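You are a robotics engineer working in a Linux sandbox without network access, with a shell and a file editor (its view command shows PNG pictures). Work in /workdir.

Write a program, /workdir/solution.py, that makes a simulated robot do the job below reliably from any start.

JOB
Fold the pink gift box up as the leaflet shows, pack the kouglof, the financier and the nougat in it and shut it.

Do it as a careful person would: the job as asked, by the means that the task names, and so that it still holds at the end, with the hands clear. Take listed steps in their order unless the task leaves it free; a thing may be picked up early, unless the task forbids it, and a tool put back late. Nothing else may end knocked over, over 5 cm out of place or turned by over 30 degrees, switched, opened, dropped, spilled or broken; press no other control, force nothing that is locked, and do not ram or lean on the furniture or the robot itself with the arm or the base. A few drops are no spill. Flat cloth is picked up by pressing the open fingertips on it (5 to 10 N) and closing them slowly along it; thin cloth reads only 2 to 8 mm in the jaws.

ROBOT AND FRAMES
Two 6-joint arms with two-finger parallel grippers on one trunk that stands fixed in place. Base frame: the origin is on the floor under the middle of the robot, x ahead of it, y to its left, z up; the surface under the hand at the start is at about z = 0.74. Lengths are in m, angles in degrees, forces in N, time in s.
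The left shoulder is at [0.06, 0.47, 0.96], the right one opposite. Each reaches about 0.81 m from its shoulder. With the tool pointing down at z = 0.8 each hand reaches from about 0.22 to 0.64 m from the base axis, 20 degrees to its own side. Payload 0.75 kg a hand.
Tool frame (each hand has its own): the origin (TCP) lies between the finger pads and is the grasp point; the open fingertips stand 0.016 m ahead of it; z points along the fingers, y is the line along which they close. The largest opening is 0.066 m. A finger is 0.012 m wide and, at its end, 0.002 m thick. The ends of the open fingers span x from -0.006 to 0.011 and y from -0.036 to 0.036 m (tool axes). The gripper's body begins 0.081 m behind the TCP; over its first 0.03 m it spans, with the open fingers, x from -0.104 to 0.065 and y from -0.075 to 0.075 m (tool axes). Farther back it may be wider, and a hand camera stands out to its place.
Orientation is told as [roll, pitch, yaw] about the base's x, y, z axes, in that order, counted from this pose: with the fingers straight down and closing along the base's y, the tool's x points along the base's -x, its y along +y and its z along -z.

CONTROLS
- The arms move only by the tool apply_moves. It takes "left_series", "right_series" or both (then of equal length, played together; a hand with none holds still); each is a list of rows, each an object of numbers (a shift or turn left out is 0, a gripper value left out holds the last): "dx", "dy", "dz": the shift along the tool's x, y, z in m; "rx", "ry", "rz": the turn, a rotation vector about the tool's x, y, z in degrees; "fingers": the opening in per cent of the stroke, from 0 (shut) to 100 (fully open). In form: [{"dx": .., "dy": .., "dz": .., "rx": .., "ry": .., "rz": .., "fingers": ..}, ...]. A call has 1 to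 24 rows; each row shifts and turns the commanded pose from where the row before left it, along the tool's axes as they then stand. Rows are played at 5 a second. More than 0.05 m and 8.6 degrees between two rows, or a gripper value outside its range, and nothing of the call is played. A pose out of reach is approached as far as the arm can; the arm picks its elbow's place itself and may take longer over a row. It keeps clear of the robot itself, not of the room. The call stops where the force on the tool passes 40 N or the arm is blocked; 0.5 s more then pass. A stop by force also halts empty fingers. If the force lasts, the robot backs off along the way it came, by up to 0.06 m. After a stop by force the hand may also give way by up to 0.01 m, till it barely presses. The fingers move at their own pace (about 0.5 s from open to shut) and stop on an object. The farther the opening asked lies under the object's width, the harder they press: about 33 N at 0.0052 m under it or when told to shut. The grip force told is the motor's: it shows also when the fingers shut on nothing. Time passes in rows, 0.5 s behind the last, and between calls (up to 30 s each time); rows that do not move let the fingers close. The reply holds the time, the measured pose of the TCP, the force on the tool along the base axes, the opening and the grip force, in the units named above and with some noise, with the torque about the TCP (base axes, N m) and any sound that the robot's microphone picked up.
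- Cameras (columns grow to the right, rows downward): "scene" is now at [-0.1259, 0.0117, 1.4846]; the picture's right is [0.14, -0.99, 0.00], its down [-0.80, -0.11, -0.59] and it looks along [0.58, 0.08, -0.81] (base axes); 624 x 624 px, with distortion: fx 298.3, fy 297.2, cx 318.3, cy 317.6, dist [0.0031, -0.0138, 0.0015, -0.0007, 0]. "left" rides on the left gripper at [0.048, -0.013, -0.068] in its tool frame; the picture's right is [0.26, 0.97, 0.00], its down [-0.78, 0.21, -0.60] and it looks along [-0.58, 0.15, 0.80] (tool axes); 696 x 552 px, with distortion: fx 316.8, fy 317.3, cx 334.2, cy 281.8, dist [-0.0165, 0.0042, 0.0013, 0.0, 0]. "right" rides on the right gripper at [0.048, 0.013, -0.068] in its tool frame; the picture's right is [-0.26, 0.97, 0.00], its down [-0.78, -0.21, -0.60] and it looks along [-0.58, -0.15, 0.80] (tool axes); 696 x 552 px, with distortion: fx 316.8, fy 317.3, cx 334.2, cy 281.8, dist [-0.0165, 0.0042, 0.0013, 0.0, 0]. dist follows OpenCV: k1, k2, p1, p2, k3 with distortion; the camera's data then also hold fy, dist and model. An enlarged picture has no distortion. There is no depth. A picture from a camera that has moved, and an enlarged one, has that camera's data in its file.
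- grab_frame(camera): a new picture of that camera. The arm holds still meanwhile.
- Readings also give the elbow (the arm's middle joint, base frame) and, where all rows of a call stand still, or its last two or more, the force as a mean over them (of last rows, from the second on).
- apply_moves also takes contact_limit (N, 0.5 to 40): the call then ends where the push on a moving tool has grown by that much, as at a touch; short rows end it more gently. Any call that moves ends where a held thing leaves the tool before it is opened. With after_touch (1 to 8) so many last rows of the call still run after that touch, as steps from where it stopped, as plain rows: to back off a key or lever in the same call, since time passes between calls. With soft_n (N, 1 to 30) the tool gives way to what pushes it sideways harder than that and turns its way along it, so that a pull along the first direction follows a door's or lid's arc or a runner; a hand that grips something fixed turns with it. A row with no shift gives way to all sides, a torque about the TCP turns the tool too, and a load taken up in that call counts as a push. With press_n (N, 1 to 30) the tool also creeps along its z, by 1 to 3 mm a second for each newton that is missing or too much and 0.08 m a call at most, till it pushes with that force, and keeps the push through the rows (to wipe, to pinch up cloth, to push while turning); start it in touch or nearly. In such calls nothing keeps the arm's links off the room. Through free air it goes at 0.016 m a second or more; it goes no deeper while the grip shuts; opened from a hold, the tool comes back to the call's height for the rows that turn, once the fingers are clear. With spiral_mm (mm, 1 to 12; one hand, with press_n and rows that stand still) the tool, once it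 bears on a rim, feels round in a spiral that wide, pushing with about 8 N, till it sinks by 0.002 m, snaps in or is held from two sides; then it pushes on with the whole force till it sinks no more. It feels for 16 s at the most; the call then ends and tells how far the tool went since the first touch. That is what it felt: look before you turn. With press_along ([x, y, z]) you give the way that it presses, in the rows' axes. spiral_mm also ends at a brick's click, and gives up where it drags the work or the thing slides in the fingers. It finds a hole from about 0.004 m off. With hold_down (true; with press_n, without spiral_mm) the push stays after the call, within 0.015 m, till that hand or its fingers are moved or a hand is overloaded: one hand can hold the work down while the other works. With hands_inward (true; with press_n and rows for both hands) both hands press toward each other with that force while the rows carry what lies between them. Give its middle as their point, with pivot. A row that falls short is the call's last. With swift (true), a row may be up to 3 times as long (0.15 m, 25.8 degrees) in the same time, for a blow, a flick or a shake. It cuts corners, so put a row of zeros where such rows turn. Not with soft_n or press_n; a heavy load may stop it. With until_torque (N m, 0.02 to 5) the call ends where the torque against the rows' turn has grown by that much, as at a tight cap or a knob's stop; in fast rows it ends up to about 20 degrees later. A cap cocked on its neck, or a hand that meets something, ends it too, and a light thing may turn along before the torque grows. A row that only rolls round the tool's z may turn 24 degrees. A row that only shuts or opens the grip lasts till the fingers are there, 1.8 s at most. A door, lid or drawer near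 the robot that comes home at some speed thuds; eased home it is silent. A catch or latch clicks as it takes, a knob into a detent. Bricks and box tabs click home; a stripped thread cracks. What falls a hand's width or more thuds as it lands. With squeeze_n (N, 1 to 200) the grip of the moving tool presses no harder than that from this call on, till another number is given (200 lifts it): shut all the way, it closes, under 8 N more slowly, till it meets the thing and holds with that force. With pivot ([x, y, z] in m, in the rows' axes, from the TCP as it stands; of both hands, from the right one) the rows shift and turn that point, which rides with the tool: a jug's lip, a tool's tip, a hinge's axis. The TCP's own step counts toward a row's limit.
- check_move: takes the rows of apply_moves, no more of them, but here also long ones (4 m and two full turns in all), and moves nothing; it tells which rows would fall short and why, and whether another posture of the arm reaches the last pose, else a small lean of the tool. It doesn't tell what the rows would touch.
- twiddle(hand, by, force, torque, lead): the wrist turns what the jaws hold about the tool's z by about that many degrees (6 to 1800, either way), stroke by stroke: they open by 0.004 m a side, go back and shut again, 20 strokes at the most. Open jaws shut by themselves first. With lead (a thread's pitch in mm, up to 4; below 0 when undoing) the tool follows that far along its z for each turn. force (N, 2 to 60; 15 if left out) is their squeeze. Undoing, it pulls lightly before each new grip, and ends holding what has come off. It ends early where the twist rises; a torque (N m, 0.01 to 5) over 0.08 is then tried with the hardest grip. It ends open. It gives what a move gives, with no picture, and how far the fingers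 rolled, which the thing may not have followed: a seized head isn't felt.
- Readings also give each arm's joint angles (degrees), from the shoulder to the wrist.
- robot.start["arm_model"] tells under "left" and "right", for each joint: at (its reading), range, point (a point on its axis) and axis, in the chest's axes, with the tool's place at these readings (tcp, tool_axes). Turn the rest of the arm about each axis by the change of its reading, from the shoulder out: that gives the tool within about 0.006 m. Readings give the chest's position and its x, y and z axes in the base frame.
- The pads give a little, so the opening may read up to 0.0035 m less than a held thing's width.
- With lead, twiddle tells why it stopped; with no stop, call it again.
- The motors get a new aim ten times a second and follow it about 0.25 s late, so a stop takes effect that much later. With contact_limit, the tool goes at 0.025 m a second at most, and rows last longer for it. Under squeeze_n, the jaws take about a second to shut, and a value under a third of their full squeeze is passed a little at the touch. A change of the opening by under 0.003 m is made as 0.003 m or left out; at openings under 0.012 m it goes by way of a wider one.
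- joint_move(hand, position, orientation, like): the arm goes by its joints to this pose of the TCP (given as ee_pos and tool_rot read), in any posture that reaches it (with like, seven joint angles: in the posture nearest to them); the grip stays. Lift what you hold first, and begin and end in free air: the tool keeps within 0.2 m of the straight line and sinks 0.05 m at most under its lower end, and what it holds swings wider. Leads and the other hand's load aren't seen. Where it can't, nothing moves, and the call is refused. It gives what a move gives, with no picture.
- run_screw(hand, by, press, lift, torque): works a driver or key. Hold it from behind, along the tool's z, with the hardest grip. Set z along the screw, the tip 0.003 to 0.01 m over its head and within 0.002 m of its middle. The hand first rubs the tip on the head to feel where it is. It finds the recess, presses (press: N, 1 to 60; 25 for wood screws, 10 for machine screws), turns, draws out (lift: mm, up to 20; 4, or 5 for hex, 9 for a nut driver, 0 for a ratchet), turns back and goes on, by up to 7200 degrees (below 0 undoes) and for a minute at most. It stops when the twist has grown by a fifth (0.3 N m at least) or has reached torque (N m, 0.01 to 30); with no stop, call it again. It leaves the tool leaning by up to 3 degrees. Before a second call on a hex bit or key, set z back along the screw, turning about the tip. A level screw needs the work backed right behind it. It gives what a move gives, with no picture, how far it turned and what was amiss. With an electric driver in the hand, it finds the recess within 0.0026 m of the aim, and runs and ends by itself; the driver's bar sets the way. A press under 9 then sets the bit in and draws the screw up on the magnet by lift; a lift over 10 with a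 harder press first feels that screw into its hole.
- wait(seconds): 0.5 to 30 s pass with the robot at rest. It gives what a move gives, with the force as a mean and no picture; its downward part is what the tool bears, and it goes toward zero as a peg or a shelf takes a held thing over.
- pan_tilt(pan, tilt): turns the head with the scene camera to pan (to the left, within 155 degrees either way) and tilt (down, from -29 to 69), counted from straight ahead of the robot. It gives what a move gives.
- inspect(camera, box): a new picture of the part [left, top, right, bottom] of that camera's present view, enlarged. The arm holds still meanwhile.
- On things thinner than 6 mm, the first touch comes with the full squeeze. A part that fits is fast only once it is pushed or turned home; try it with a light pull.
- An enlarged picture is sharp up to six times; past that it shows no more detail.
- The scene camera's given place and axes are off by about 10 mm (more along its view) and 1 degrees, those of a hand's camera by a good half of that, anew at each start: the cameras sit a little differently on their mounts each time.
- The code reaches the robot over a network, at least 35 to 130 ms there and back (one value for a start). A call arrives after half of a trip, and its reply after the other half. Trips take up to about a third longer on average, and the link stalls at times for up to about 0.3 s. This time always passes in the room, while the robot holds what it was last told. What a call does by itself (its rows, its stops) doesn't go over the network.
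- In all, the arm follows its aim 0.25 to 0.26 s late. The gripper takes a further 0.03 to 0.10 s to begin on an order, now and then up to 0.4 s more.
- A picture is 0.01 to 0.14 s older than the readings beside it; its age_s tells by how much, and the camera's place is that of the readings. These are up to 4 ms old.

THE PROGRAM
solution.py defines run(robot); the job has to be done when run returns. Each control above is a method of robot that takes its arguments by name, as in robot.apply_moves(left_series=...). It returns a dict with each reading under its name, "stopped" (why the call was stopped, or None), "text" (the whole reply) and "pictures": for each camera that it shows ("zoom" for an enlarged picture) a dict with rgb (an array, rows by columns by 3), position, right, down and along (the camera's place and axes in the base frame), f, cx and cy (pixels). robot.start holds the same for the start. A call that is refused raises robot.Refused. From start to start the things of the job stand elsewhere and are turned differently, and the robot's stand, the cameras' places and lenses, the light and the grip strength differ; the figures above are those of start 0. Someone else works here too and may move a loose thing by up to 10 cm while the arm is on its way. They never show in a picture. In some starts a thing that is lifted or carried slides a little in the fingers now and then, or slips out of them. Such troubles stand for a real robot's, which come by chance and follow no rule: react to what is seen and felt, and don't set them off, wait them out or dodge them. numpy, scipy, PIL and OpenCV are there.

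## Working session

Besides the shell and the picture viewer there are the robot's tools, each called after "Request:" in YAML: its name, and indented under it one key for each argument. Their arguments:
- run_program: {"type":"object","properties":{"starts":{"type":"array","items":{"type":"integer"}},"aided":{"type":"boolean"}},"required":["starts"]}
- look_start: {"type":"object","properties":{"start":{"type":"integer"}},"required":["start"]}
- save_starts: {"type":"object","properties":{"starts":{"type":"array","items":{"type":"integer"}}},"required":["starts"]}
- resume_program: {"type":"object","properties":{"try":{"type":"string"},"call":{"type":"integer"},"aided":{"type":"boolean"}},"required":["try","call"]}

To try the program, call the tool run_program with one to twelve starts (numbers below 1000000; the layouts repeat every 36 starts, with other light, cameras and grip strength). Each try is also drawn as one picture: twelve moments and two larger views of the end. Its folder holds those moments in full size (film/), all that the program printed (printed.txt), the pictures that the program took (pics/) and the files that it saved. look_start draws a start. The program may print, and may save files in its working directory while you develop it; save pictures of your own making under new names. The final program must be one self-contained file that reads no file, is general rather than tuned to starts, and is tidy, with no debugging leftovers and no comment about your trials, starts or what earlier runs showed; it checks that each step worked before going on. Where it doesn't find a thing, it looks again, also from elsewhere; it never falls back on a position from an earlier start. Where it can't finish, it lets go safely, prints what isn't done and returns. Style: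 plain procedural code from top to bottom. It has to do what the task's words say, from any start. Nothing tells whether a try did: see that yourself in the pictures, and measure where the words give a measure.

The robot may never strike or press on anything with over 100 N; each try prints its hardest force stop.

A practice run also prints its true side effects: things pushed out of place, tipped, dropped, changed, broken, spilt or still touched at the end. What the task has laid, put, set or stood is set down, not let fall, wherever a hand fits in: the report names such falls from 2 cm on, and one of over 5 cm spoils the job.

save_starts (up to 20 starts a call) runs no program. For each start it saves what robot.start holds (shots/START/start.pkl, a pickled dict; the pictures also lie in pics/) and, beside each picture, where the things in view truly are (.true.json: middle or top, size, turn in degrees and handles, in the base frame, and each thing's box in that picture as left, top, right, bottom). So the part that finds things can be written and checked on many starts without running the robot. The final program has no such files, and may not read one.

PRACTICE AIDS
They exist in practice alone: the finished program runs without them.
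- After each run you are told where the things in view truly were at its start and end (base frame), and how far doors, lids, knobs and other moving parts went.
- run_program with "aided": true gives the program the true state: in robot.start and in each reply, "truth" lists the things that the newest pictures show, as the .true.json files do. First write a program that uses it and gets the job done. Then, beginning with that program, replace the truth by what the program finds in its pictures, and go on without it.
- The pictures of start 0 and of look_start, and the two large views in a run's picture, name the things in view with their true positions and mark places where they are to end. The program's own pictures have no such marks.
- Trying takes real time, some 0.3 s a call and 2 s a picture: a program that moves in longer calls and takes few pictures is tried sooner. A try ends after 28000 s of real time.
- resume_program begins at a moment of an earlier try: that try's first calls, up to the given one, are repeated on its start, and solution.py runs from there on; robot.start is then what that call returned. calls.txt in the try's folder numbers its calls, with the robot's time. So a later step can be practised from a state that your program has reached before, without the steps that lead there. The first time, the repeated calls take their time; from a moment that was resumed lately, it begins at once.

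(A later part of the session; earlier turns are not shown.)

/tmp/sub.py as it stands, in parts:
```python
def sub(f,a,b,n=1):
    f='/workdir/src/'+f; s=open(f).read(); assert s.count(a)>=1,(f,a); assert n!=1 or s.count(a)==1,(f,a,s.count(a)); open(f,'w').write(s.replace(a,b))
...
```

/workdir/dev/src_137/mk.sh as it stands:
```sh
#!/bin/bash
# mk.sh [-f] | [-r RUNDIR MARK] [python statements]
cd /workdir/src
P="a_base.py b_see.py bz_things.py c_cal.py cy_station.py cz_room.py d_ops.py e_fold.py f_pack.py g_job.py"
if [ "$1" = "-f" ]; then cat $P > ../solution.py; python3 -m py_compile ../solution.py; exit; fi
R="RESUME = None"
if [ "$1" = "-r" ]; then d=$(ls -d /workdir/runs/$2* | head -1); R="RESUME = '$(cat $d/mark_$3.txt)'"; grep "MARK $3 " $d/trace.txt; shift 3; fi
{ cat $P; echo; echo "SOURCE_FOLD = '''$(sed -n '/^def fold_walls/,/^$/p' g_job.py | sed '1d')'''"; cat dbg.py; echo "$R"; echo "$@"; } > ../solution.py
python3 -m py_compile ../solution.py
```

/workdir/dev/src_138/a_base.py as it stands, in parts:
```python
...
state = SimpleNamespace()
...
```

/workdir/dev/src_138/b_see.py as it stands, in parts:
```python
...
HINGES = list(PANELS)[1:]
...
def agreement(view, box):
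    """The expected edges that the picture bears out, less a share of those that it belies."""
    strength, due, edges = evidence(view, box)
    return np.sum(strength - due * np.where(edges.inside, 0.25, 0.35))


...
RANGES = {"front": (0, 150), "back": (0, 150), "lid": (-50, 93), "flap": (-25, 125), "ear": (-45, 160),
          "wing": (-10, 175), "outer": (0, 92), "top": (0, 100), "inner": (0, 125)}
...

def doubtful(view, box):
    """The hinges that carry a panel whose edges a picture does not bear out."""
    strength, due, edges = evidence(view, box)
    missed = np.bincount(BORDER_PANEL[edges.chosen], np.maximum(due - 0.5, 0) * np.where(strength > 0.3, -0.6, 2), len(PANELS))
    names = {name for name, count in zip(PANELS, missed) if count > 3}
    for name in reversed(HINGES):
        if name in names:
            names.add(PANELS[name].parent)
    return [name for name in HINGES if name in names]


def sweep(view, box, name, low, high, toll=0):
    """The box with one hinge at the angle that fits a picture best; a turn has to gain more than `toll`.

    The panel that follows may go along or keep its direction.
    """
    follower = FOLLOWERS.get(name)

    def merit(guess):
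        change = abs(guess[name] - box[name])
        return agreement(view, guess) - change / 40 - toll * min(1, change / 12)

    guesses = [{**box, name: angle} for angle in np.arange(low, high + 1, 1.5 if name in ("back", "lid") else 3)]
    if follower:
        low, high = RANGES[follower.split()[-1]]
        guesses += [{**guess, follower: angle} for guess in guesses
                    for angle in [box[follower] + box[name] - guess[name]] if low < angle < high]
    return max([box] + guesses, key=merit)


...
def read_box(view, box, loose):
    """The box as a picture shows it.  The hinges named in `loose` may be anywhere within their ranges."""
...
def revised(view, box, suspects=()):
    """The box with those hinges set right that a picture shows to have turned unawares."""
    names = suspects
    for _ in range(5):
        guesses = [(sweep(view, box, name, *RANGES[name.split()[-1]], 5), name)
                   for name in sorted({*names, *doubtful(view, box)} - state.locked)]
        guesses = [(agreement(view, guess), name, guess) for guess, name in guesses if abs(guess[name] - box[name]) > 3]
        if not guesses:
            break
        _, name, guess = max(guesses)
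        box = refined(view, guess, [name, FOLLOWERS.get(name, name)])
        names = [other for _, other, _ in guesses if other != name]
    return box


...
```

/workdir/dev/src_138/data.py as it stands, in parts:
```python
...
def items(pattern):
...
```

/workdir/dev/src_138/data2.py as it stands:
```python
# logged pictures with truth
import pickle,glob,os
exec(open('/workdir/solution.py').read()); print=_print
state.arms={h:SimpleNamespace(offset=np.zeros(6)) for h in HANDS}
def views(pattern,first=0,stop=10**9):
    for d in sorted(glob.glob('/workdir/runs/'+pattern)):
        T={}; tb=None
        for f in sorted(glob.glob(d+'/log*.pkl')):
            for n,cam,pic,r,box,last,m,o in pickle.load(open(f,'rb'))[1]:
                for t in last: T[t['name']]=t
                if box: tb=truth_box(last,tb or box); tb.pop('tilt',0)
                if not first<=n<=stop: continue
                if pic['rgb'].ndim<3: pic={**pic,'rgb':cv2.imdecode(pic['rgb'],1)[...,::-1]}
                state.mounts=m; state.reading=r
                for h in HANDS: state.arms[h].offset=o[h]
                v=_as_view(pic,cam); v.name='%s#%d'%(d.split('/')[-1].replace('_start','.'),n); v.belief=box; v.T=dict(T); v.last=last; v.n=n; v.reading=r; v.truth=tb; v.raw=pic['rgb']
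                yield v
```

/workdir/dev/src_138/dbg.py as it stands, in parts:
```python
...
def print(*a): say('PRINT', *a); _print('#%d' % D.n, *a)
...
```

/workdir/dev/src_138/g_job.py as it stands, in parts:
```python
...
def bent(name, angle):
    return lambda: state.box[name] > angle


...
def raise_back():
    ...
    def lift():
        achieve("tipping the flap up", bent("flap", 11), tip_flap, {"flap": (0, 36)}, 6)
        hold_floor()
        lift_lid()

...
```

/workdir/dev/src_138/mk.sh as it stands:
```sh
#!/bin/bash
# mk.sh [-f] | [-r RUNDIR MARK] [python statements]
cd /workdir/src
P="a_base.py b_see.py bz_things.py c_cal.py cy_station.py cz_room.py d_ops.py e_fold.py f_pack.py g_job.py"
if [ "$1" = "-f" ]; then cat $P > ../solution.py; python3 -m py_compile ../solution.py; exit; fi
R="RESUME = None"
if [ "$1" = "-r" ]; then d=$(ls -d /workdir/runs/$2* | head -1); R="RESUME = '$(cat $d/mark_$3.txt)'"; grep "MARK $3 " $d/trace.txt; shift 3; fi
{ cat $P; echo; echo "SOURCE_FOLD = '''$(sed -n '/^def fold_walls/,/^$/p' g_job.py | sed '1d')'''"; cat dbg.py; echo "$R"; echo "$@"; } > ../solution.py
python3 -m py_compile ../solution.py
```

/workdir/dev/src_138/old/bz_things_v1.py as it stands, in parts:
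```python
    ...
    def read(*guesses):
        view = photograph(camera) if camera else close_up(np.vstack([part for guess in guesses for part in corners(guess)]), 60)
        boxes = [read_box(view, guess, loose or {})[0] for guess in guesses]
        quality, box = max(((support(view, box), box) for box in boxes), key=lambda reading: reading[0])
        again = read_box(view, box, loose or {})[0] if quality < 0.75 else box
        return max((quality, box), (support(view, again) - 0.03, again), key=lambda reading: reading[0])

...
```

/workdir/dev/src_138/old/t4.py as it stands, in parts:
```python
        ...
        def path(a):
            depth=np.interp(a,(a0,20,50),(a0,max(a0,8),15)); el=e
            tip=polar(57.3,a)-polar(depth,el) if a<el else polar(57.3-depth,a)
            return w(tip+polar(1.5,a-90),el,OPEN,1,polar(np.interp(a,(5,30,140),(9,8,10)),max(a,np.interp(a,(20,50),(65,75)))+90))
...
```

```bash
cd /workdir/src; cat > /tmp/e3.py <<'E'
exec(open('/tmp/sub.py').read())
sub('b_see.py','''def doubtful(view, box):''','''def limits(box, name):
    """The range of a hinge.  The flap is low while the lid lies flat, though from the head it then looks like a steep one."""
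    return (-25, 40) if name == "flap" and box["back"] < 28 else RANGES[name.split()[-1]]


def doubtful(view, box):''')
sub('b_see.py','''        low, high = RANGES[follower.split()[-1]]
''','''        low, high = limits(box, follower)
''')
sub('b_see.py','*RANGES[name.split()[-1]], 5)','*limits(box, name), 5)')
sub('g_job.py','bent("flap", 11), tip_flap','bent("flap", 14), tip_flap')
E
python3 /tmp/e3.py; ./mk.sh; cat > /tmp/t3.py <<'E'
import sys; sys.argv=['x']
exec(open('/workdir/src/data2.py').read())
state.gains={c:np.ones(3,'f4') for c in ('scene','left','right')}; state.locked=set()
for v in views('139_start72',172,217):
    if v.camera!='scene' or v.n not in (173,180,216): continue
    for f0 in (9,20):
        b={**v.belief,'flap':f0}
        r=revised(v,read_box(v,b,{'flap':(0,36)}),HINGES)
        print(v.n,'belief %.0f'%v.belief['flap'],'start',f0,'->',{k:round(x) for k,x in r.items() if abs(x)>2.5},[round(agreement(v,{**r,'flap':a})) for a in (0,5,9,13,20,30,70,74,78,82,86)])
E
python3 /tmp/t3.py; cat > /tmp/last.py <<'E'
import sys,glob,cv2,os,numpy as np
# the last picture with the open box seen from the head, and the end
out=[]
for run in sys.argv[1:]:
    fs=sorted((int(os.path.basename(f).split('_')[0]),f) for f in glob.glob('/workdir/runs/%s/pics/*.png'%run))
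    last_right=max(k for k,f in fs if 'right' in os.path.basename(f))
    z=[f for k,f in fs if k>last_right and 'zoom' in f]
    for f in (z[min(3,len(z)-1)],z[-1]):
        im=cv2.resize(cv2.imread(f),(320,320),interpolation=cv2.INTER_AREA); cv2.putText(im,run.split('start')[1]+' '+os.path.basename(f)[:-9],(4,16),0,0.55,(0,255,255),2); out.append(im)
out+=[np.zeros((320,320,3),'u1')]*(-len(out)%6)
cv2.imwrite('/tmp/o.png',np.vstack([np.hstack(out[i:i+6]) for i in range(0,len(out),6)]))
E
python3 /tmp/last.py 138_start{31,33,64,66,67,68,69,70,71}
```

```text
173 belief 20 start 9 -> {'x': 309, 'y': 204, 'yaw': -63, 'flap': 9} [69, 89, 89, 90, 77, 78, 93, 98, 98, 94, 80]
173 belief 20 start 20 -> {'x': 309, 'y': 204, 'yaw': -63, 'flap': 9} [69, 89, 90, 90, 77, 78, 93, 98, 98, 94, 80]
180 belief 9 start 9 -> {'x': 309, 'y': 204, 'yaw': -63, 'flap': 9} [86, 113, 113, 113, 94, 93, 113, 120, 121, 117, 96]
180 belief 9 start 20 -> {'x': 309, 'y': 204, 'yaw': -63, 'flap': 9} [86, 113, 113, 113, 94, 93, 113, 120, 121, 117, 96]
216 belief 77 start 9 -> {'x': 308, 'y': 203, 'yaw': -63, 'flap': 7} [96, 112, 112, 107, 86, 89, 102, 115, 117, 117, 96]
216 belief 77 start 20 -> {'x': 308, 'y': 203, 'yaw': -63, 'flap': 7} [96, 112, 112, 107, 86, 89, 102, 115, 117, 117, 96]
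```

View /tmp/o.png

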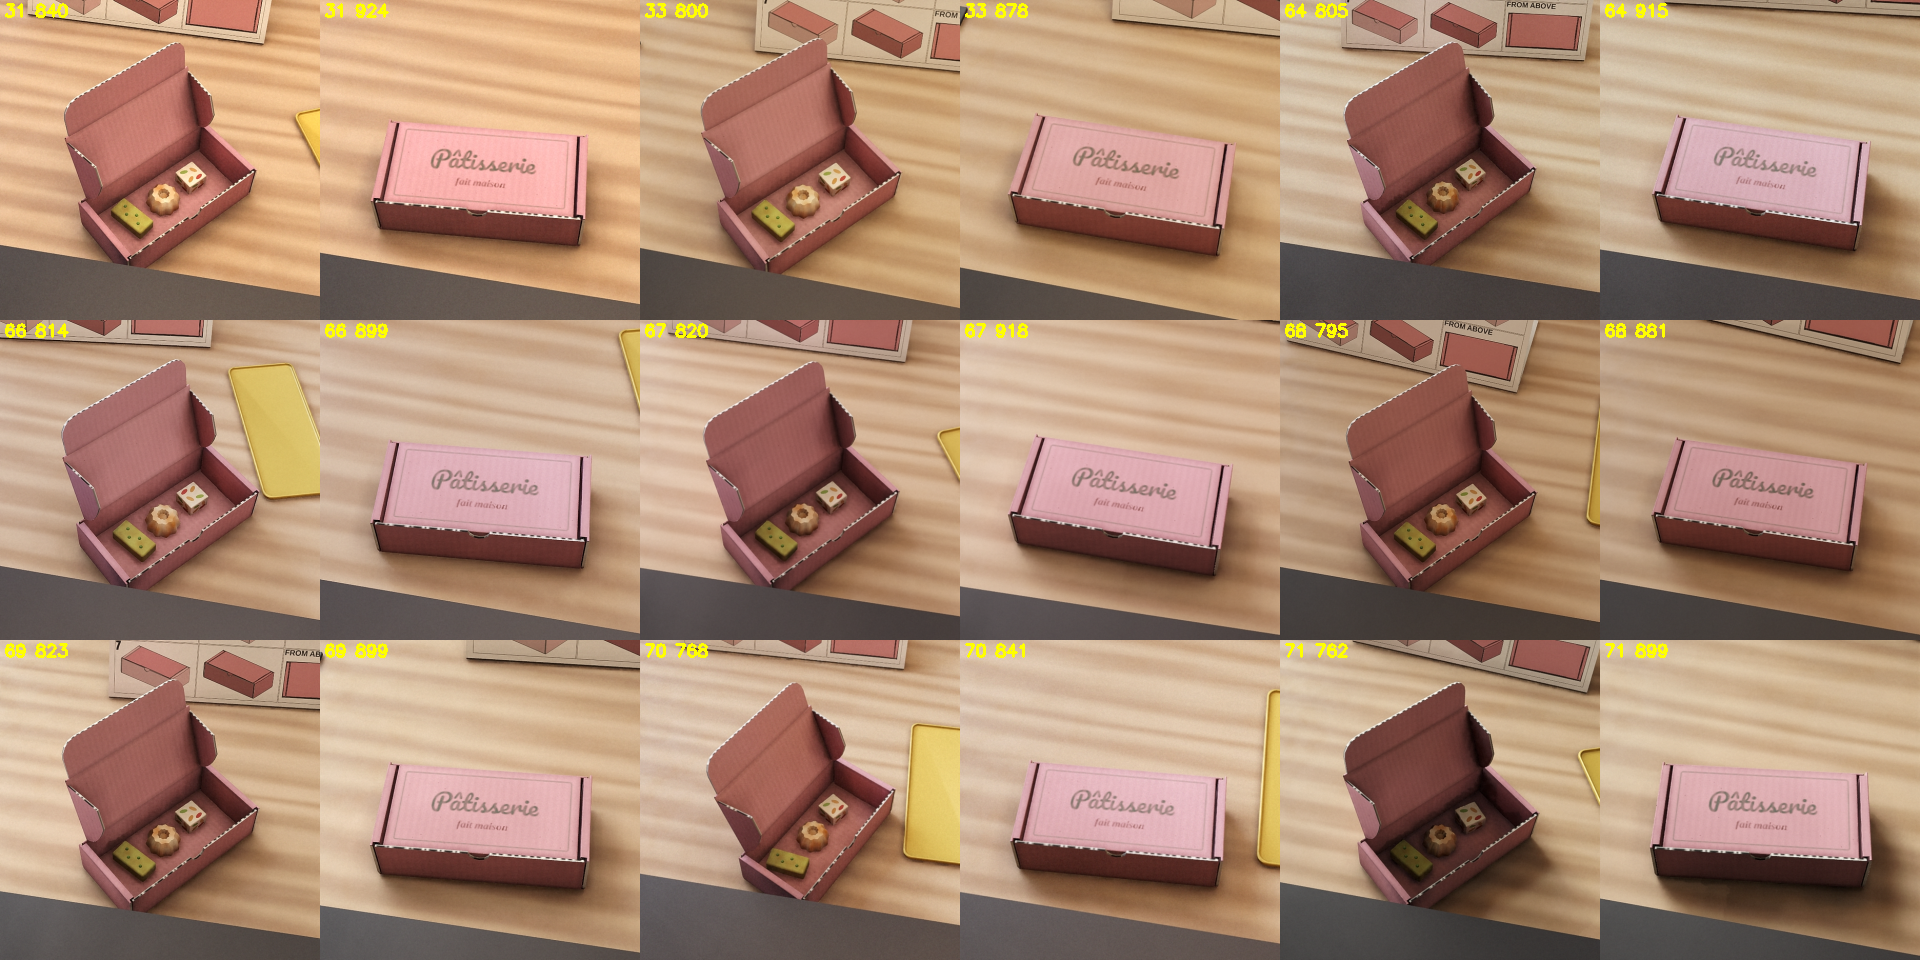

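```bash
cd /workdir/src; ./mk.sh "D.trace=set(); LAST=99"; timeout 400 python3 dry.py "[0]"; ./mk.sh -f; awk 'length>130' ../solution.py | wc -l; wc -l ../solution.py; grep -c "D\.\(n\|log\)" ../solution.py; cp ../solution.py ../dev/solution_140.py; rm -rf ../dev/src_140; cp -r . ../dev/src_140
```

```text
0 ; s[310,205,-62] ; s[310,205,-62] ; c[,380,200,-107] ; c[355,210,-93] ; c[330,120,-81] ; crease_top.r:r things 4 ; c[330,110,-97] ; c[305,70,-52] ; pack.financier:r box 3 ; c[335,110,-85] ; (36s)
0
2377 ../solution.py
0
```

Request:
run_program:
  starts: [72,73,74,75,76,77,78,79,80,81]

```text
start 72: the program ran to its end; ended at 1480 s after 863 calls; force stops 0; side effects: none; picture: runs/140_start72/film.png
truly, at the start (base frame, m): pink gift box middle [0.347, 0.216, 0.741], turned -121.0 degrees; kouglof middle [0.437, -0.078, 0.755], turned 116.0 degrees; pink gift box inside top [0.35, 0.214, 0.743], turned -121.0 degrees; financier middle [0.365, -0.113, 0.753], turned 116.0 degrees; nougat middle [0.293, -0.147, 0.754], turned 116.0 degrees; gold cake dish middle [0.365, -0.113, 0.744], turned 116.0 degrees; pink gift box back wall middle [0.416, 0.174, 0.741], turned to -0.0 degrees (shut 90.0, open 0.0); pink gift box left back ear middle [0.48, 0.284, 0.741], turned to 0.0 degrees (shut 90.0, open 0.0); pink gift box left outer wall middle [0.418, 0.333, 0.741], turned to -0.0 degrees (shut 90.0, open 0.0); pink gift box left wall top middle [0.435, 0.361, 0.741], turned to -0.0 degrees (shut 90.0, open 0.0); pink gift box lid middle [0.483, 0.133, 0.741], turned to -0.0 degrees (shut 90.0, open 0.0); pink gift box front wall middle [0.278, 0.257, 0.741], turned to 0.0 degrees (shut 90.0, open 0.0); pink gift box right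 lid wing middle [0.422, 0.032, 0.741], turned to 0.0 degrees (shut 90.0, open 0.0); pink gift box left lid wing middle [0.545, 0.234, 0.741], turned to 0.0 degrees (shut 90.0, open 0.0); pink gift box left front ear middle [0.345, 0.366, 0.741], turned to -0.0 degrees (shut 90.0, open 0.0); pink gift box right back ear middle [0.349, 0.066, 0.741], turned to 0.0 degrees (shut 90.0, open 0.0)
truly, at the end (base frame, m): pink gift box middle [0.331, 0.121, 0.741], turned -89.0 degrees; twine spool middle [0.365, -0.29, 0.757], turned 180.0 degrees; pink gift box left wall top middle [0.33, 0.227, 0.8], turned to 88.1 degrees (shut 90.0, open 0.0); pink gift box left front ear middle [0.301, 0.226, 0.769], turned to 89.4 degrees (shut 90.0, open 0.0); pink gift box left outer wall middle [0.33, 0.23, 0.771], turned to 89.5 degrees (shut 90.0, open 0.0); pink gift box left inner wall middle [0.33, 0.223, 0.772], turned to 91.2 degrees (shut 90.0, open 0.0); pink gift box left lid wing middle [0.331, 0.216, 0.776], turned to 95.3 degrees (shut 90.0, open 0.0); twine spool middle [0.485, -0.29, 0.757], turned 180.0 degrees; pink gift box lid middle [0.332, 0.121, 0.797], turned to 91.3 degrees (shut 90.0, open 0.0); slate platter middle [0.435, 0.67, 0.743], turned -90.0 degrees; pink gift box front wall middle [0.279, 0.121, 0.77], turned to 89.1 degrees (shut 90.0, open 0.0); pink gift box tuck flap middle [0.282, 0.121, 0.769], turned to 88.2 degrees (shut 90.0, open 0.0); pink gift box back wall middle [0.382, 0.122, 0.771], turned to 91.3 degrees (shut 90.0, open 0.0); gold cake dish middle [0.365, -0.113, 0.744], turned 116.0 degrees
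truly, parts that move: pink gift box back wall turns from 90 (shut) to 0 (open) degrees: -0 at the start, -0 to 152.9 on the way, 91.3 at the end; pink gift box left back ear turns from 90 (shut) to 0 (open) degrees: 0 at the start, -51.7 to 155.4 on the way, 89.5 at the end; pink gift box left outer wall turns from 90 (shut) to 0 (open) degrees: -0 at the start, -0.1 to 90.5 on the way, 89.5 at the end; pink gift box left wall top turns from 90 (shut) to 0 (open) degrees: -0 at the start, -0.4 to 98.2 on the way, 88.1 at the end; pink gift box lid turns from 90 (shut) to 0 (open) degrees: -0 at the start, -44.7 to 91.4 on the way, 91.3 at the end; pink gift box front wall turns from 90 (shut) to 0 (open) degrees: 0 at the start, 0 to 148.4 on the way, 89.1 at the end; pink gift box right lid wing turns from 90 (shut) to 0 (open) degrees: 0 at the start, -0.8 to 163.2 on the way, 96.2 at the end; pink gift box left lid wing turns from 90 (shut) to 0 (open) degrees: 0 at the start, 0 to 164.5 on the way, 95.3 at the end
The box is folded, packed and shut.

start 73: the program ran to its end; ended at 1451 s after 792 calls; force stops 0; side effects: none; picture: runs/140_start73/film.png
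truly, at the start (base frame, m): pink gift box middle [0.319, 0.148, 0.741], turned -77.0 degrees; kouglof middle [0.486, -0.208, 0.755], turned 110.0 degrees; pink gift box inside top [0.323, 0.148, 0.743], turned -77.0 degrees; financier middle [0.41, -0.235, 0.753], turned 110.0 degrees; nougat middle [0.335, -0.262, 0.754], turned 110.0 degrees; gold cake dish middle [0.41, -0.235, 0.744], turned 110.0 degrees; pink gift box right inner wall middle [0.364, -0.049, 0.741], turned to -0.0 degrees (shut 90.0, open 0.0); pink gift box right outer wall middle [0.35, 0.014, 0.741], turned to -0.0 degrees (shut 90.0, open 0.0); pink gift box back wall middle [0.397, 0.166, 0.741], turned to -0.0 degrees (shut 90.0, open 0.0); pink gift box front wall middle [0.241, 0.129, 0.741], turned to 0.0 degrees (shut 90.0, open 0.0); pink gift box right back ear middle [0.425, 0.041, 0.741], turned to 0.0 degrees (shut 90.0, open 0.0); pink gift box right front ear middle [0.271, 0.006, 0.741], turned to -0.0 degrees (shut 90.0, open 0.0); pink gift box right wall top middle [0.357, -0.018, 0.741], turned to -0.0 degrees (shut 90.0, open 0.0); pink gift box lid middle [0.474, 0.184, 0.741], turned to -0.0 degrees (shut 90.0, open 0.0); pink gift box right lid wing middle [0.501, 0.069, 0.741], turned to 0.0 degrees (shut 90.0, open 0.0); twine spool middle [0.415, -0.44, 0.757], turned 180.0 degrees
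truly, at the end (base frame, m): pink gift box middle [0.311, 0.107, 0.741], turned -87.0 degrees; twine spool middle [0.415, -0.44, 0.757], turned 180.0 degrees; pink gift box left wall top middle [0.305, 0.212, 0.8], turned to 87.9 degrees (shut 90.0, open 0.0); pink gift box left outer wall middle [0.305, 0.215, 0.771], turned to 89.5 degrees (shut 90.0, open 0.0); pink gift box left front ear middle [0.276, 0.21, 0.769], turned to 89.4 degrees (shut 90.0, open 0.0); pink gift box left inner wall middle [0.305, 0.208, 0.772], turned to 91.4 degrees (shut 90.0, open 0.0); pink gift box left lid wing middle [0.307, 0.201, 0.776], turned to 96.8 degrees (shut 90.0, open 0.0); slate platter middle [0.485, 0.52, 0.743], turned -90.0 degrees; gold cake dish middle [0.41, -0.235, 0.744], turned 110.0 degrees; twine spool middle [0.535, -0.44, 0.757], turned 180.0 degrees; pink gift box lid middle [0.311, 0.107, 0.797], turned to 91.4 degrees (shut 90.0, open 0.0); pink gift box front wall middle [0.259, 0.104, 0.77], turned to 89.1 degrees (shut 90.0, open 0.0); pink gift box tuck flap middle [0.262, 0.104, 0.769], turned to 88.2 degrees (shut 90.0, open 0.0); pink gift box back wall middle [0.362, 0.11, 0.771], turned to 91.3 degrees (shut 90.0, open 0.0)
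truly, parts that move: pink gift box right inner wall turns from 90 (shut) to 0 (open) degrees: -0 at the start, -0 to 109.4 on the way, 84.5 at the end; pink gift box right outer wall turns from 90 (shut) to 0 (open) degrees: -0 at the start, -0.1 to 90.5 on the way, 89.6 at the end; pink gift box back wall turns from 90 (shut) to 0 (open) degrees: -0 at the start, -0 to 148.1 on the way, 91.3 at the end; pink gift box front wall turns from 90 (shut) to 0 (open) degrees: 0 at the start, 0 to 148.4 on the way, 89.1 at the end; pink gift box right back ear turns from 90 (shut) to 0 (open) degrees: 0 at the start, -32.9 to 149.3 on the way, 89.5 at the end; pink gift box right front ear turns from 90 (shut) to 0 (open) degrees: -0 at the start, -27.9 to 148.8 on the way, 89.4 at the end; pink gift box right wall top turns from 90 (shut) to 0 (open) degrees: -0 at the start, -0.5 to 95.2 on the way, 94.7 at the end; pink gift box lid turns from 90 (shut) to 0 (open) degrees: -0 at the start, -39.5 to 91.4 on the way, 91.4 at the end
The box is folded, packed and shut.

start 74: the program ran to its end; ended at 1556 s after 889 calls; force stops 1, the hardest at 47 N; side effects: none; picture: runs/140_start74/film.png
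truly, at the start (base frame, m): pink gift box middle [0.326, 0.11, 0.741], turned -89.0 degrees; kouglof middle [0.592, -0.219, 0.755], turned 97.0 degrees; pink gift box inside top [0.33, 0.11, 0.743], turned -89.0 degrees; financier middle [0.513, -0.229, 0.753], turned 97.0 degrees; nougat middle [0.433, -0.24, 0.754], turned 97.0 degrees; pink gift box back wall middle [0.407, 0.111, 0.741], turned to -0.0 degrees (shut 90.0, open 0.0); pink gift box right outer wall middle [0.327, -0.027, 0.741], turned to -0.0 degrees (shut 90.0, open 0.0); pink gift box right back ear middle [0.406, -0.016, 0.741], turned to 0.0 degrees (shut 90.0, open 0.0); pink gift box front wall middle [0.246, 0.109, 0.741], turned to 0.0 degrees (shut 90.0, open 0.0); gold cake dish middle [0.513, -0.229, 0.744], turned 97.0 degrees; pink gift box right wall top middle [0.328, -0.06, 0.741], turned to -0.0 degrees (shut 90.0, open 0.0); pink gift box right front ear middle [0.248, -0.018, 0.741], turned to -0.0 degrees (shut 90.0, open 0.0); pink gift box lid middle [0.485, 0.112, 0.741], turned to -0.0 degrees (shut 90.0, open 0.0); pink gift box right inner wall middle [0.328, -0.091, 0.741], turned to 0.0 degrees (shut 90.0, open 0.0); pink gift box right lid wing middle [0.487, -0.006, 0.741], turned to 0.0 degrees (shut 90.0, open 0.0); pink gift box left back ear middle [0.404, 0.238, 0.741], turned to 0.0 degrees (shut 90.0, open 0.0)
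truly, at the end (base frame, m): pink gift box middle [0.313, 0.1, 0.741], turned -80.0 degrees; twine spool middle [0.415, -0.44, 0.757], turned 180.0 degrees; pink gift box left wall top middle [0.296, 0.204, 0.8], turned to 90.0 degrees (shut 90.0, open 0.0); pink gift box left outer wall middle [0.295, 0.207, 0.771], turned to 89.5 degrees (shut 90.0, open 0.0); pink gift box left inner wall middle [0.296, 0.2, 0.771], turned to 89.3 degrees (shut 90.0, open 0.0); pink gift box left lid wing middle [0.298, 0.194, 0.776], turned to 95.6 degrees (shut 90.0, open 0.0); pink gift box left front ear middle [0.267, 0.199, 0.769], turned to 89.4 degrees (shut 90.0, open 0.0); slate platter middle [0.485, 0.52, 0.743], turned -90.0 degrees; twine spool middle [0.535, -0.44, 0.757], turned 180.0 degrees; pink gift box lid middle [0.313, 0.1, 0.797], turned to 91.3 degrees (shut 90.0, open 0.0); pink gift box back wall middle [0.363, 0.109, 0.771], turned to 91.3 degrees (shut 90.0, open 0.0); pink gift box front wall middle [0.262, 0.091, 0.77], turned to 89.1 degrees (shut 90.0, open 0.0); pink gift box tuck flap middle [0.265, 0.092, 0.769], turned to 88.2 degrees (shut 90.0, open 0.0); gold cake dish middle [0.512, -0.229, 0.744], turned 97.0 degrees
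truly, parts that move: pink gift box back wall turns from 90 (shut) to 0 (open) degrees: -0 at the start, -0 to 147.2 on the way, 91.3 at the end; pink gift box right outer wall turns from 90 (shut) to 0 (open) degrees: -0 at the start, -0.1 to 90.9 on the way, 89.6 at the end; pink gift box right back ear turns from 90 (shut) to 0 (open) degrees: 0 at the start, -28.8 to 147 on the way, 89.5 at the end; pink gift box front wall turns from 90 (shut) to 0 (open) degrees: 0 at the start, 0 to 148.9 on the way, 89.1 at the end; pink gift box right wall top turns from 90 (shut) to 0 (open) degrees: -0 at the start, -0.6 to 96.5 on the way, 94.7 at the end; pink gift box right front ear turns from 90 (shut) to 0 (open) degrees: -0 at the start, -29.8 to 154.1 on the way, 89.4 at the end; pink gift box lid turns from 90 (shut) to 0 (open) degrees: -0 at the start, -37.1 to 91.4 on the way, 91.3 at the end; pink gift box right inner wall turns from 90 (shut) to 0 (open) degrees: 0 at the start, 0 to 108.9 on the way, 84.6 at the end
While standing the back wall up: a move was stopped: stopped in row 9 (left hand): the force on the tool passed its limit at 47 N (the readings are from after the stop); the commanded pose is now the measured one.
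While tucking the flap in: the lid does not follow the hand.
The box is folded, packed and shut.

start 75: the program ran to its end; ended at 1400 s after 783 calls; force stops 0; side effects: none; picture: runs/140_start75/film.png
truly, at the start (base frame, m): pink gift box middle [0.305, 0.18, 0.741], turned -99.0 degrees; kouglof middle [0.383, -0.097, 0.755], turned -81.0 degrees; pink gift box inside top [0.309, 0.18, 0.743], turned -99.0 degrees; financier middle [0.462, -0.085, 0.753], turned -81.0 degrees; nougat middle [0.541, -0.073, 0.754], turned -81.0 degrees; pink gift box left back ear middle [0.402, 0.294, 0.741], turned to 0.0 degrees (shut 90.0, open 0.0); pink gift box back wall middle [0.384, 0.168, 0.741], turned to -0.0 degrees (shut 90.0, open 0.0); pink gift box left outer wall middle [0.325, 0.316, 0.741], turned to -0.0 degrees (shut 90.0, open 0.0); pink gift box left lid wing middle [0.48, 0.273, 0.741], turned to 0.0 degrees (shut 90.0, open 0.0); pink gift box left wall top middle [0.33, 0.348, 0.741], turned to -0.0 degrees (shut 90.0, open 0.0); pink gift box lid middle [0.462, 0.156, 0.741], turned to -0.0 degrees (shut 90.0, open 0.0); pink gift box left inner wall middle [0.335, 0.379, 0.741], turned to -0.0 degrees (shut 90.0, open 0.0); pink gift box left front ear middle [0.245, 0.318, 0.741], turned to -0.0 degrees (shut 90.0, open 0.0); pink gift box right inner wall middle [0.274, -0.019, 0.741], turned to 0.0 degrees (shut 90.0, open 0.0); pink gift box front wall middle [0.225, 0.192, 0.741], turned to 0.0 degrees (shut 90.0, open 0.0); pink gift box right wall top middle [0.279, 0.012, 0.741], turned to -0.0 degrees (shut 90.0, open 0.0)
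truly, at the end (base frame, m): pink gift box middle [0.326, 0.112, 0.741], turned -90.0 degrees; pink gift box left wall top middle [0.326, 0.218, 0.8], turned to 88.4 degrees (shut 90.0, open 0.0); twine spool middle [0.415, -0.34, 0.757], turned 180.0 degrees; pink gift box left front ear middle [0.297, 0.217, 0.769], turned to 89.4 degrees (shut 90.0, open 0.0); pink gift box left outer wall middle [0.326, 0.221, 0.771], turned to 89.5 degrees (shut 90.0, open 0.0); pink gift box left inner wall middle [0.326, 0.214, 0.772], turned to 90.9 degrees (shut 90.0, open 0.0); pink gift box left lid wing middle [0.327, 0.207, 0.776], turned to 96.4 degrees (shut 90.0, open 0.0); twine spool middle [0.535, -0.34, 0.757], turned 180.0 degrees; pink gift box lid middle [0.327, 0.112, 0.797], turned to 91.3 degrees (shut 90.0, open 0.0); slate platter middle [0.485, 0.62, 0.743], turned -90.0 degrees; pink gift box front wall middle [0.275, 0.112, 0.77], turned to 89.1 degrees (shut 90.0, open 0.0); pink gift box tuck flap middle [0.278, 0.112, 0.769], turned to 88.2 degrees (shut 90.0, open 0.0); pink gift box back wall middle [0.377, 0.112, 0.771], turned to 91.3 degrees (shut 90.0, open 0.0)
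truly, parts that move: pink gift box left back ear turns from 90 (shut) to 0 (open) degrees: 0 at the start, -57.9 to 154.6 on the way, 89.5 at the end; pink gift box back wall turns from 90 (shut) to 0 (open) degrees: -0 at the start, -0 to 154.6 on the way, 91.3 at the end; pink gift box left outer wall turns from 90 (shut) to 0 (open) degrees: -0 at the start, -0.1 to 90.7 on the way, 89.5 at the end; pink gift box left lid wing turns from 90 (shut) to 0 (open) degrees: 0 at the start, 0 to 166 on the way, 96.4 at the end; pink gift box left wall top turns from 90 (shut) to 0 (open) degrees: -0 at the start, -0.5 to 98 on the way, 88.4 at the end; pink gift box lid turns from 90 (shut) to 0 (open) degrees: -0 at the start, -48.3 to 91.4 on the way, 91.3 at the end; pink gift box left inner wall turns from 90 (shut) to 0 (open) degrees: -0 at the start, -0.1 to 109.2 on the way, 90.9 at the end; pink gift box left front ear turns from 90 (shut) to 0 (open) degrees: -0 at the start, -34.4 to 150.3 on the way, 89.4 at the end
The box is folded, packed and shut.

start 76: the program ran to its end; ended at 1412 s after 795 calls; force stops 0; side effects: none; picture: runs/140_start76/film.png
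truly, at the start (base frame, m): pink gift box middle [0.347, 0.188, 0.741], turned -55.0 degrees; kouglof middle [0.324, -0.228, 0.755], turned -92.0 degrees; pink gift box inside top [0.35, 0.19, 0.743], turned -55.0 degrees; financier middle [0.404, -0.231, 0.753], turned -92.0 degrees; nougat middle [0.484, -0.234, 0.754], turned -92.0 degrees; pink gift box front wall middle [0.281, 0.142, 0.741], turned to 0.0 degrees (shut 90.0, open 0.0); pink gift box right front ear middle [0.355, 0.038, 0.741], turned to -0.0 degrees (shut 90.0, open 0.0); pink gift box right outer wall middle [0.426, 0.075, 0.741], turned to -0.0 degrees (shut 90.0, open 0.0); pink gift box back wall middle [0.413, 0.234, 0.741], turned to -0.0 degrees (shut 90.0, open 0.0); pink gift box right wall top middle [0.444, 0.049, 0.741], turned to -0.0 degrees (shut 90.0, open 0.0); pink gift box right back ear middle [0.485, 0.129, 0.741], turned to 0.0 degrees (shut 90.0, open 0.0); pink gift box right inner wall middle [0.462, 0.023, 0.741], turned to 0.0 degrees (shut 90.0, open 0.0); pink gift box left front ear middle [0.21, 0.248, 0.741], turned to -0.0 degrees (shut 90.0, open 0.0); gold cake dish middle [0.404, -0.231, 0.744], turned -92.0 degrees; pink gift box left outer wall middle [0.269, 0.301, 0.741], turned to -0.0 degrees (shut 90.0, open 0.0); pink gift box left back ear middle [0.34, 0.338, 0.741], turned to 0.0 degrees (shut 90.0, open 0.0)
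truly, at the end (base frame, m): pink gift box middle [0.324, 0.099, 0.741], turned -86.0 degrees; twine spool middle [0.415, -0.39, 0.757], turned 180.0 degrees; pink gift box left wall top middle [0.316, 0.204, 0.8], turned to 88.3 degrees (shut 90.0, open 0.0); pink gift box left outer wall middle [0.316, 0.207, 0.771], turned to 89.5 degrees (shut 90.0, open 0.0); pink gift box left front ear middle [0.287, 0.202, 0.769], turned to 89.4 degrees (shut 90.0, open 0.0); pink gift box left inner wall middle [0.316, 0.2, 0.772], turned to 91.0 degrees (shut 90.0, open 0.0); pink gift box left lid wing middle [0.318, 0.193, 0.776], turned to 97.7 degrees (shut 90.0, open 0.0); gold cake dish middle [0.404, -0.231, 0.744], turned -92.0 degrees; slate platter middle [0.485, 0.57, 0.743], turned -90.0 degrees; twine spool middle [0.535, -0.39, 0.757], turned 180.0 degrees; pink gift box lid middle [0.325, 0.099, 0.797], turned to 91.4 degrees (shut 90.0, open 0.0); pink gift box front wall middle [0.273, 0.095, 0.77], turned to 89.2 degrees (shut 90.0, open 0.0); pink gift box tuck flap middle [0.276, 0.095, 0.769], turned to 88.2 degrees (shut 90.0, open 0.0); pink gift box back wall middle [0.375, 0.103, 0.771], turned to 91.3 degrees (shut 90.0, open 0.0)
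truly, parts that move: pink gift box front wall turns from 90 (shut) to 0 (open) degrees: 0 at the start, 0 to 147.1 on the way, 89.2 at the end; pink gift box right front ear turns from 90 (shut) to 0 (open) degrees: -0 at the start, -25.2 to 153.5 on the way, 89.4 at the end; pink gift box right outer wall turns from 90 (shut) to 0 (open) degrees: -0 at the start, -0.1 to 90.5 on the way, 89.6 at the end; pink gift box back wall turns from 90 (shut) to 0 (open) degrees: -0 at the start, -0 to 153 on the way, 91.3 at the end; pink gift box right wall top turns from 90 (shut) to 0 (open) degrees: -0 at the start, -0.6 to 95.3 on the way, 94.7 at the end; pink gift box right back ear turns from 90 (shut) to 0 (open) degrees: 0 at the start, -52.5 to 149.8 on the way, 89.5 at the end; pink gift box right inner wall turns from 90 (shut) to 0 (open) degrees: 0 at the start, 0 to 108.6 on the way, 84.6 at the end; pink gift box left front ear turns from 90 (shut) to 0 (open) degrees: -0 at the start, -25.2 to 151.6 on the way, 89.4 at the end
The box is folded, packed and shut.

start 77: the program ran to its end; ended at 1508 s after 836 calls; force stops 0; side effects: none; picture: runs/140_start77/film.png
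truly, at the start (base frame, m): pink gift box middle [0.388, 0.157, 0.741], turned -80.0 degrees; kouglof middle [0.633, -0.144, 0.755], turned 98.0 degrees; pink gift box inside top [0.392, 0.157, 0.743], turned -80.0 degrees; financier middle [0.554, -0.155, 0.753], turned 98.0 degrees; nougat middle [0.475, -0.165, 0.754], turned 98.0 degrees; pink gift box front wall middle [0.309, 0.143, 0.741], turned to 0.0 degrees (shut 90.0, open 0.0); pink gift box left outer wall middle [0.365, 0.292, 0.741], turned to -0.0 degrees (shut 90.0, open 0.0); pink gift box back wall middle [0.468, 0.17, 0.741], turned to -0.0 degrees (shut 90.0, open 0.0); pink gift box left front ear middle [0.289, 0.269, 0.741], turned to -0.0 degrees (shut 90.0, open 0.0); pink gift box left back ear middle [0.445, 0.296, 0.741], turned to 0.0 degrees (shut 90.0, open 0.0); pink gift box left wall top middle [0.36, 0.324, 0.741], turned to -0.0 degrees (shut 90.0, open 0.0); pink gift box right inner wall middle [0.422, -0.042, 0.741], turned to 0.0 degrees (shut 90.0, open 0.0); pink gift box left inner wall middle [0.354, 0.355, 0.741], turned to -0.0 degrees (shut 90.0, open 0.0); pink gift box right wall top middle [0.417, -0.011, 0.741], turned to -0.0 degrees (shut 90.0, open 0.0); pink gift box right front ear middle [0.332, 0.018, 0.741], turned to -0.0 degrees (shut 90.0, open 0.0); pink gift box lid middle [0.546, 0.184, 0.741], turned to -0.0 degrees (shut 90.0, open 0.0)
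truly, at the end (base frame, m): pink gift box middle [0.329, 0.112, 0.741], turned -88.0 degrees; pink gift box left wall top middle [0.325, 0.217, 0.8], turned to 88.4 degrees (shut 90.0, open 0.0); pink gift box left outer wall middle [0.324, 0.22, 0.771], turned to 89.5 degrees (shut 90.0, open 0.0); pink gift box left front ear middle [0.295, 0.216, 0.769], turned to 89.4 degrees (shut 90.0, open 0.0); pink gift box left inner wall middle [0.325, 0.213, 0.772], turned to 90.9 degrees (shut 90.0, open 0.0); pink gift box left lid wing middle [0.326, 0.206, 0.776], turned to 98.8 degrees (shut 90.0, open 0.0); twine spool middle [0.465, -0.34, 0.757], turned -180.0 degrees; pink gift box lid middle [0.329, 0.112, 0.797], turned to 91.3 degrees (shut 90.0, open 0.0); pink gift box front wall middle [0.277, 0.11, 0.77], turned to 89.1 degrees (shut 90.0, open 0.0); pink gift box tuck flap middle [0.28, 0.11, 0.769], turned to 88.2 degrees (shut 90.0, open 0.0); twine spool middle [0.585, -0.34, 0.757], turned -180.0 degrees; pink gift box back wall middle [0.38, 0.114, 0.771], turned to 91.3 degrees (shut 90.0, open 0.0); slate platter middle [0.535, 0.62, 0.743], turned -90.0 degrees
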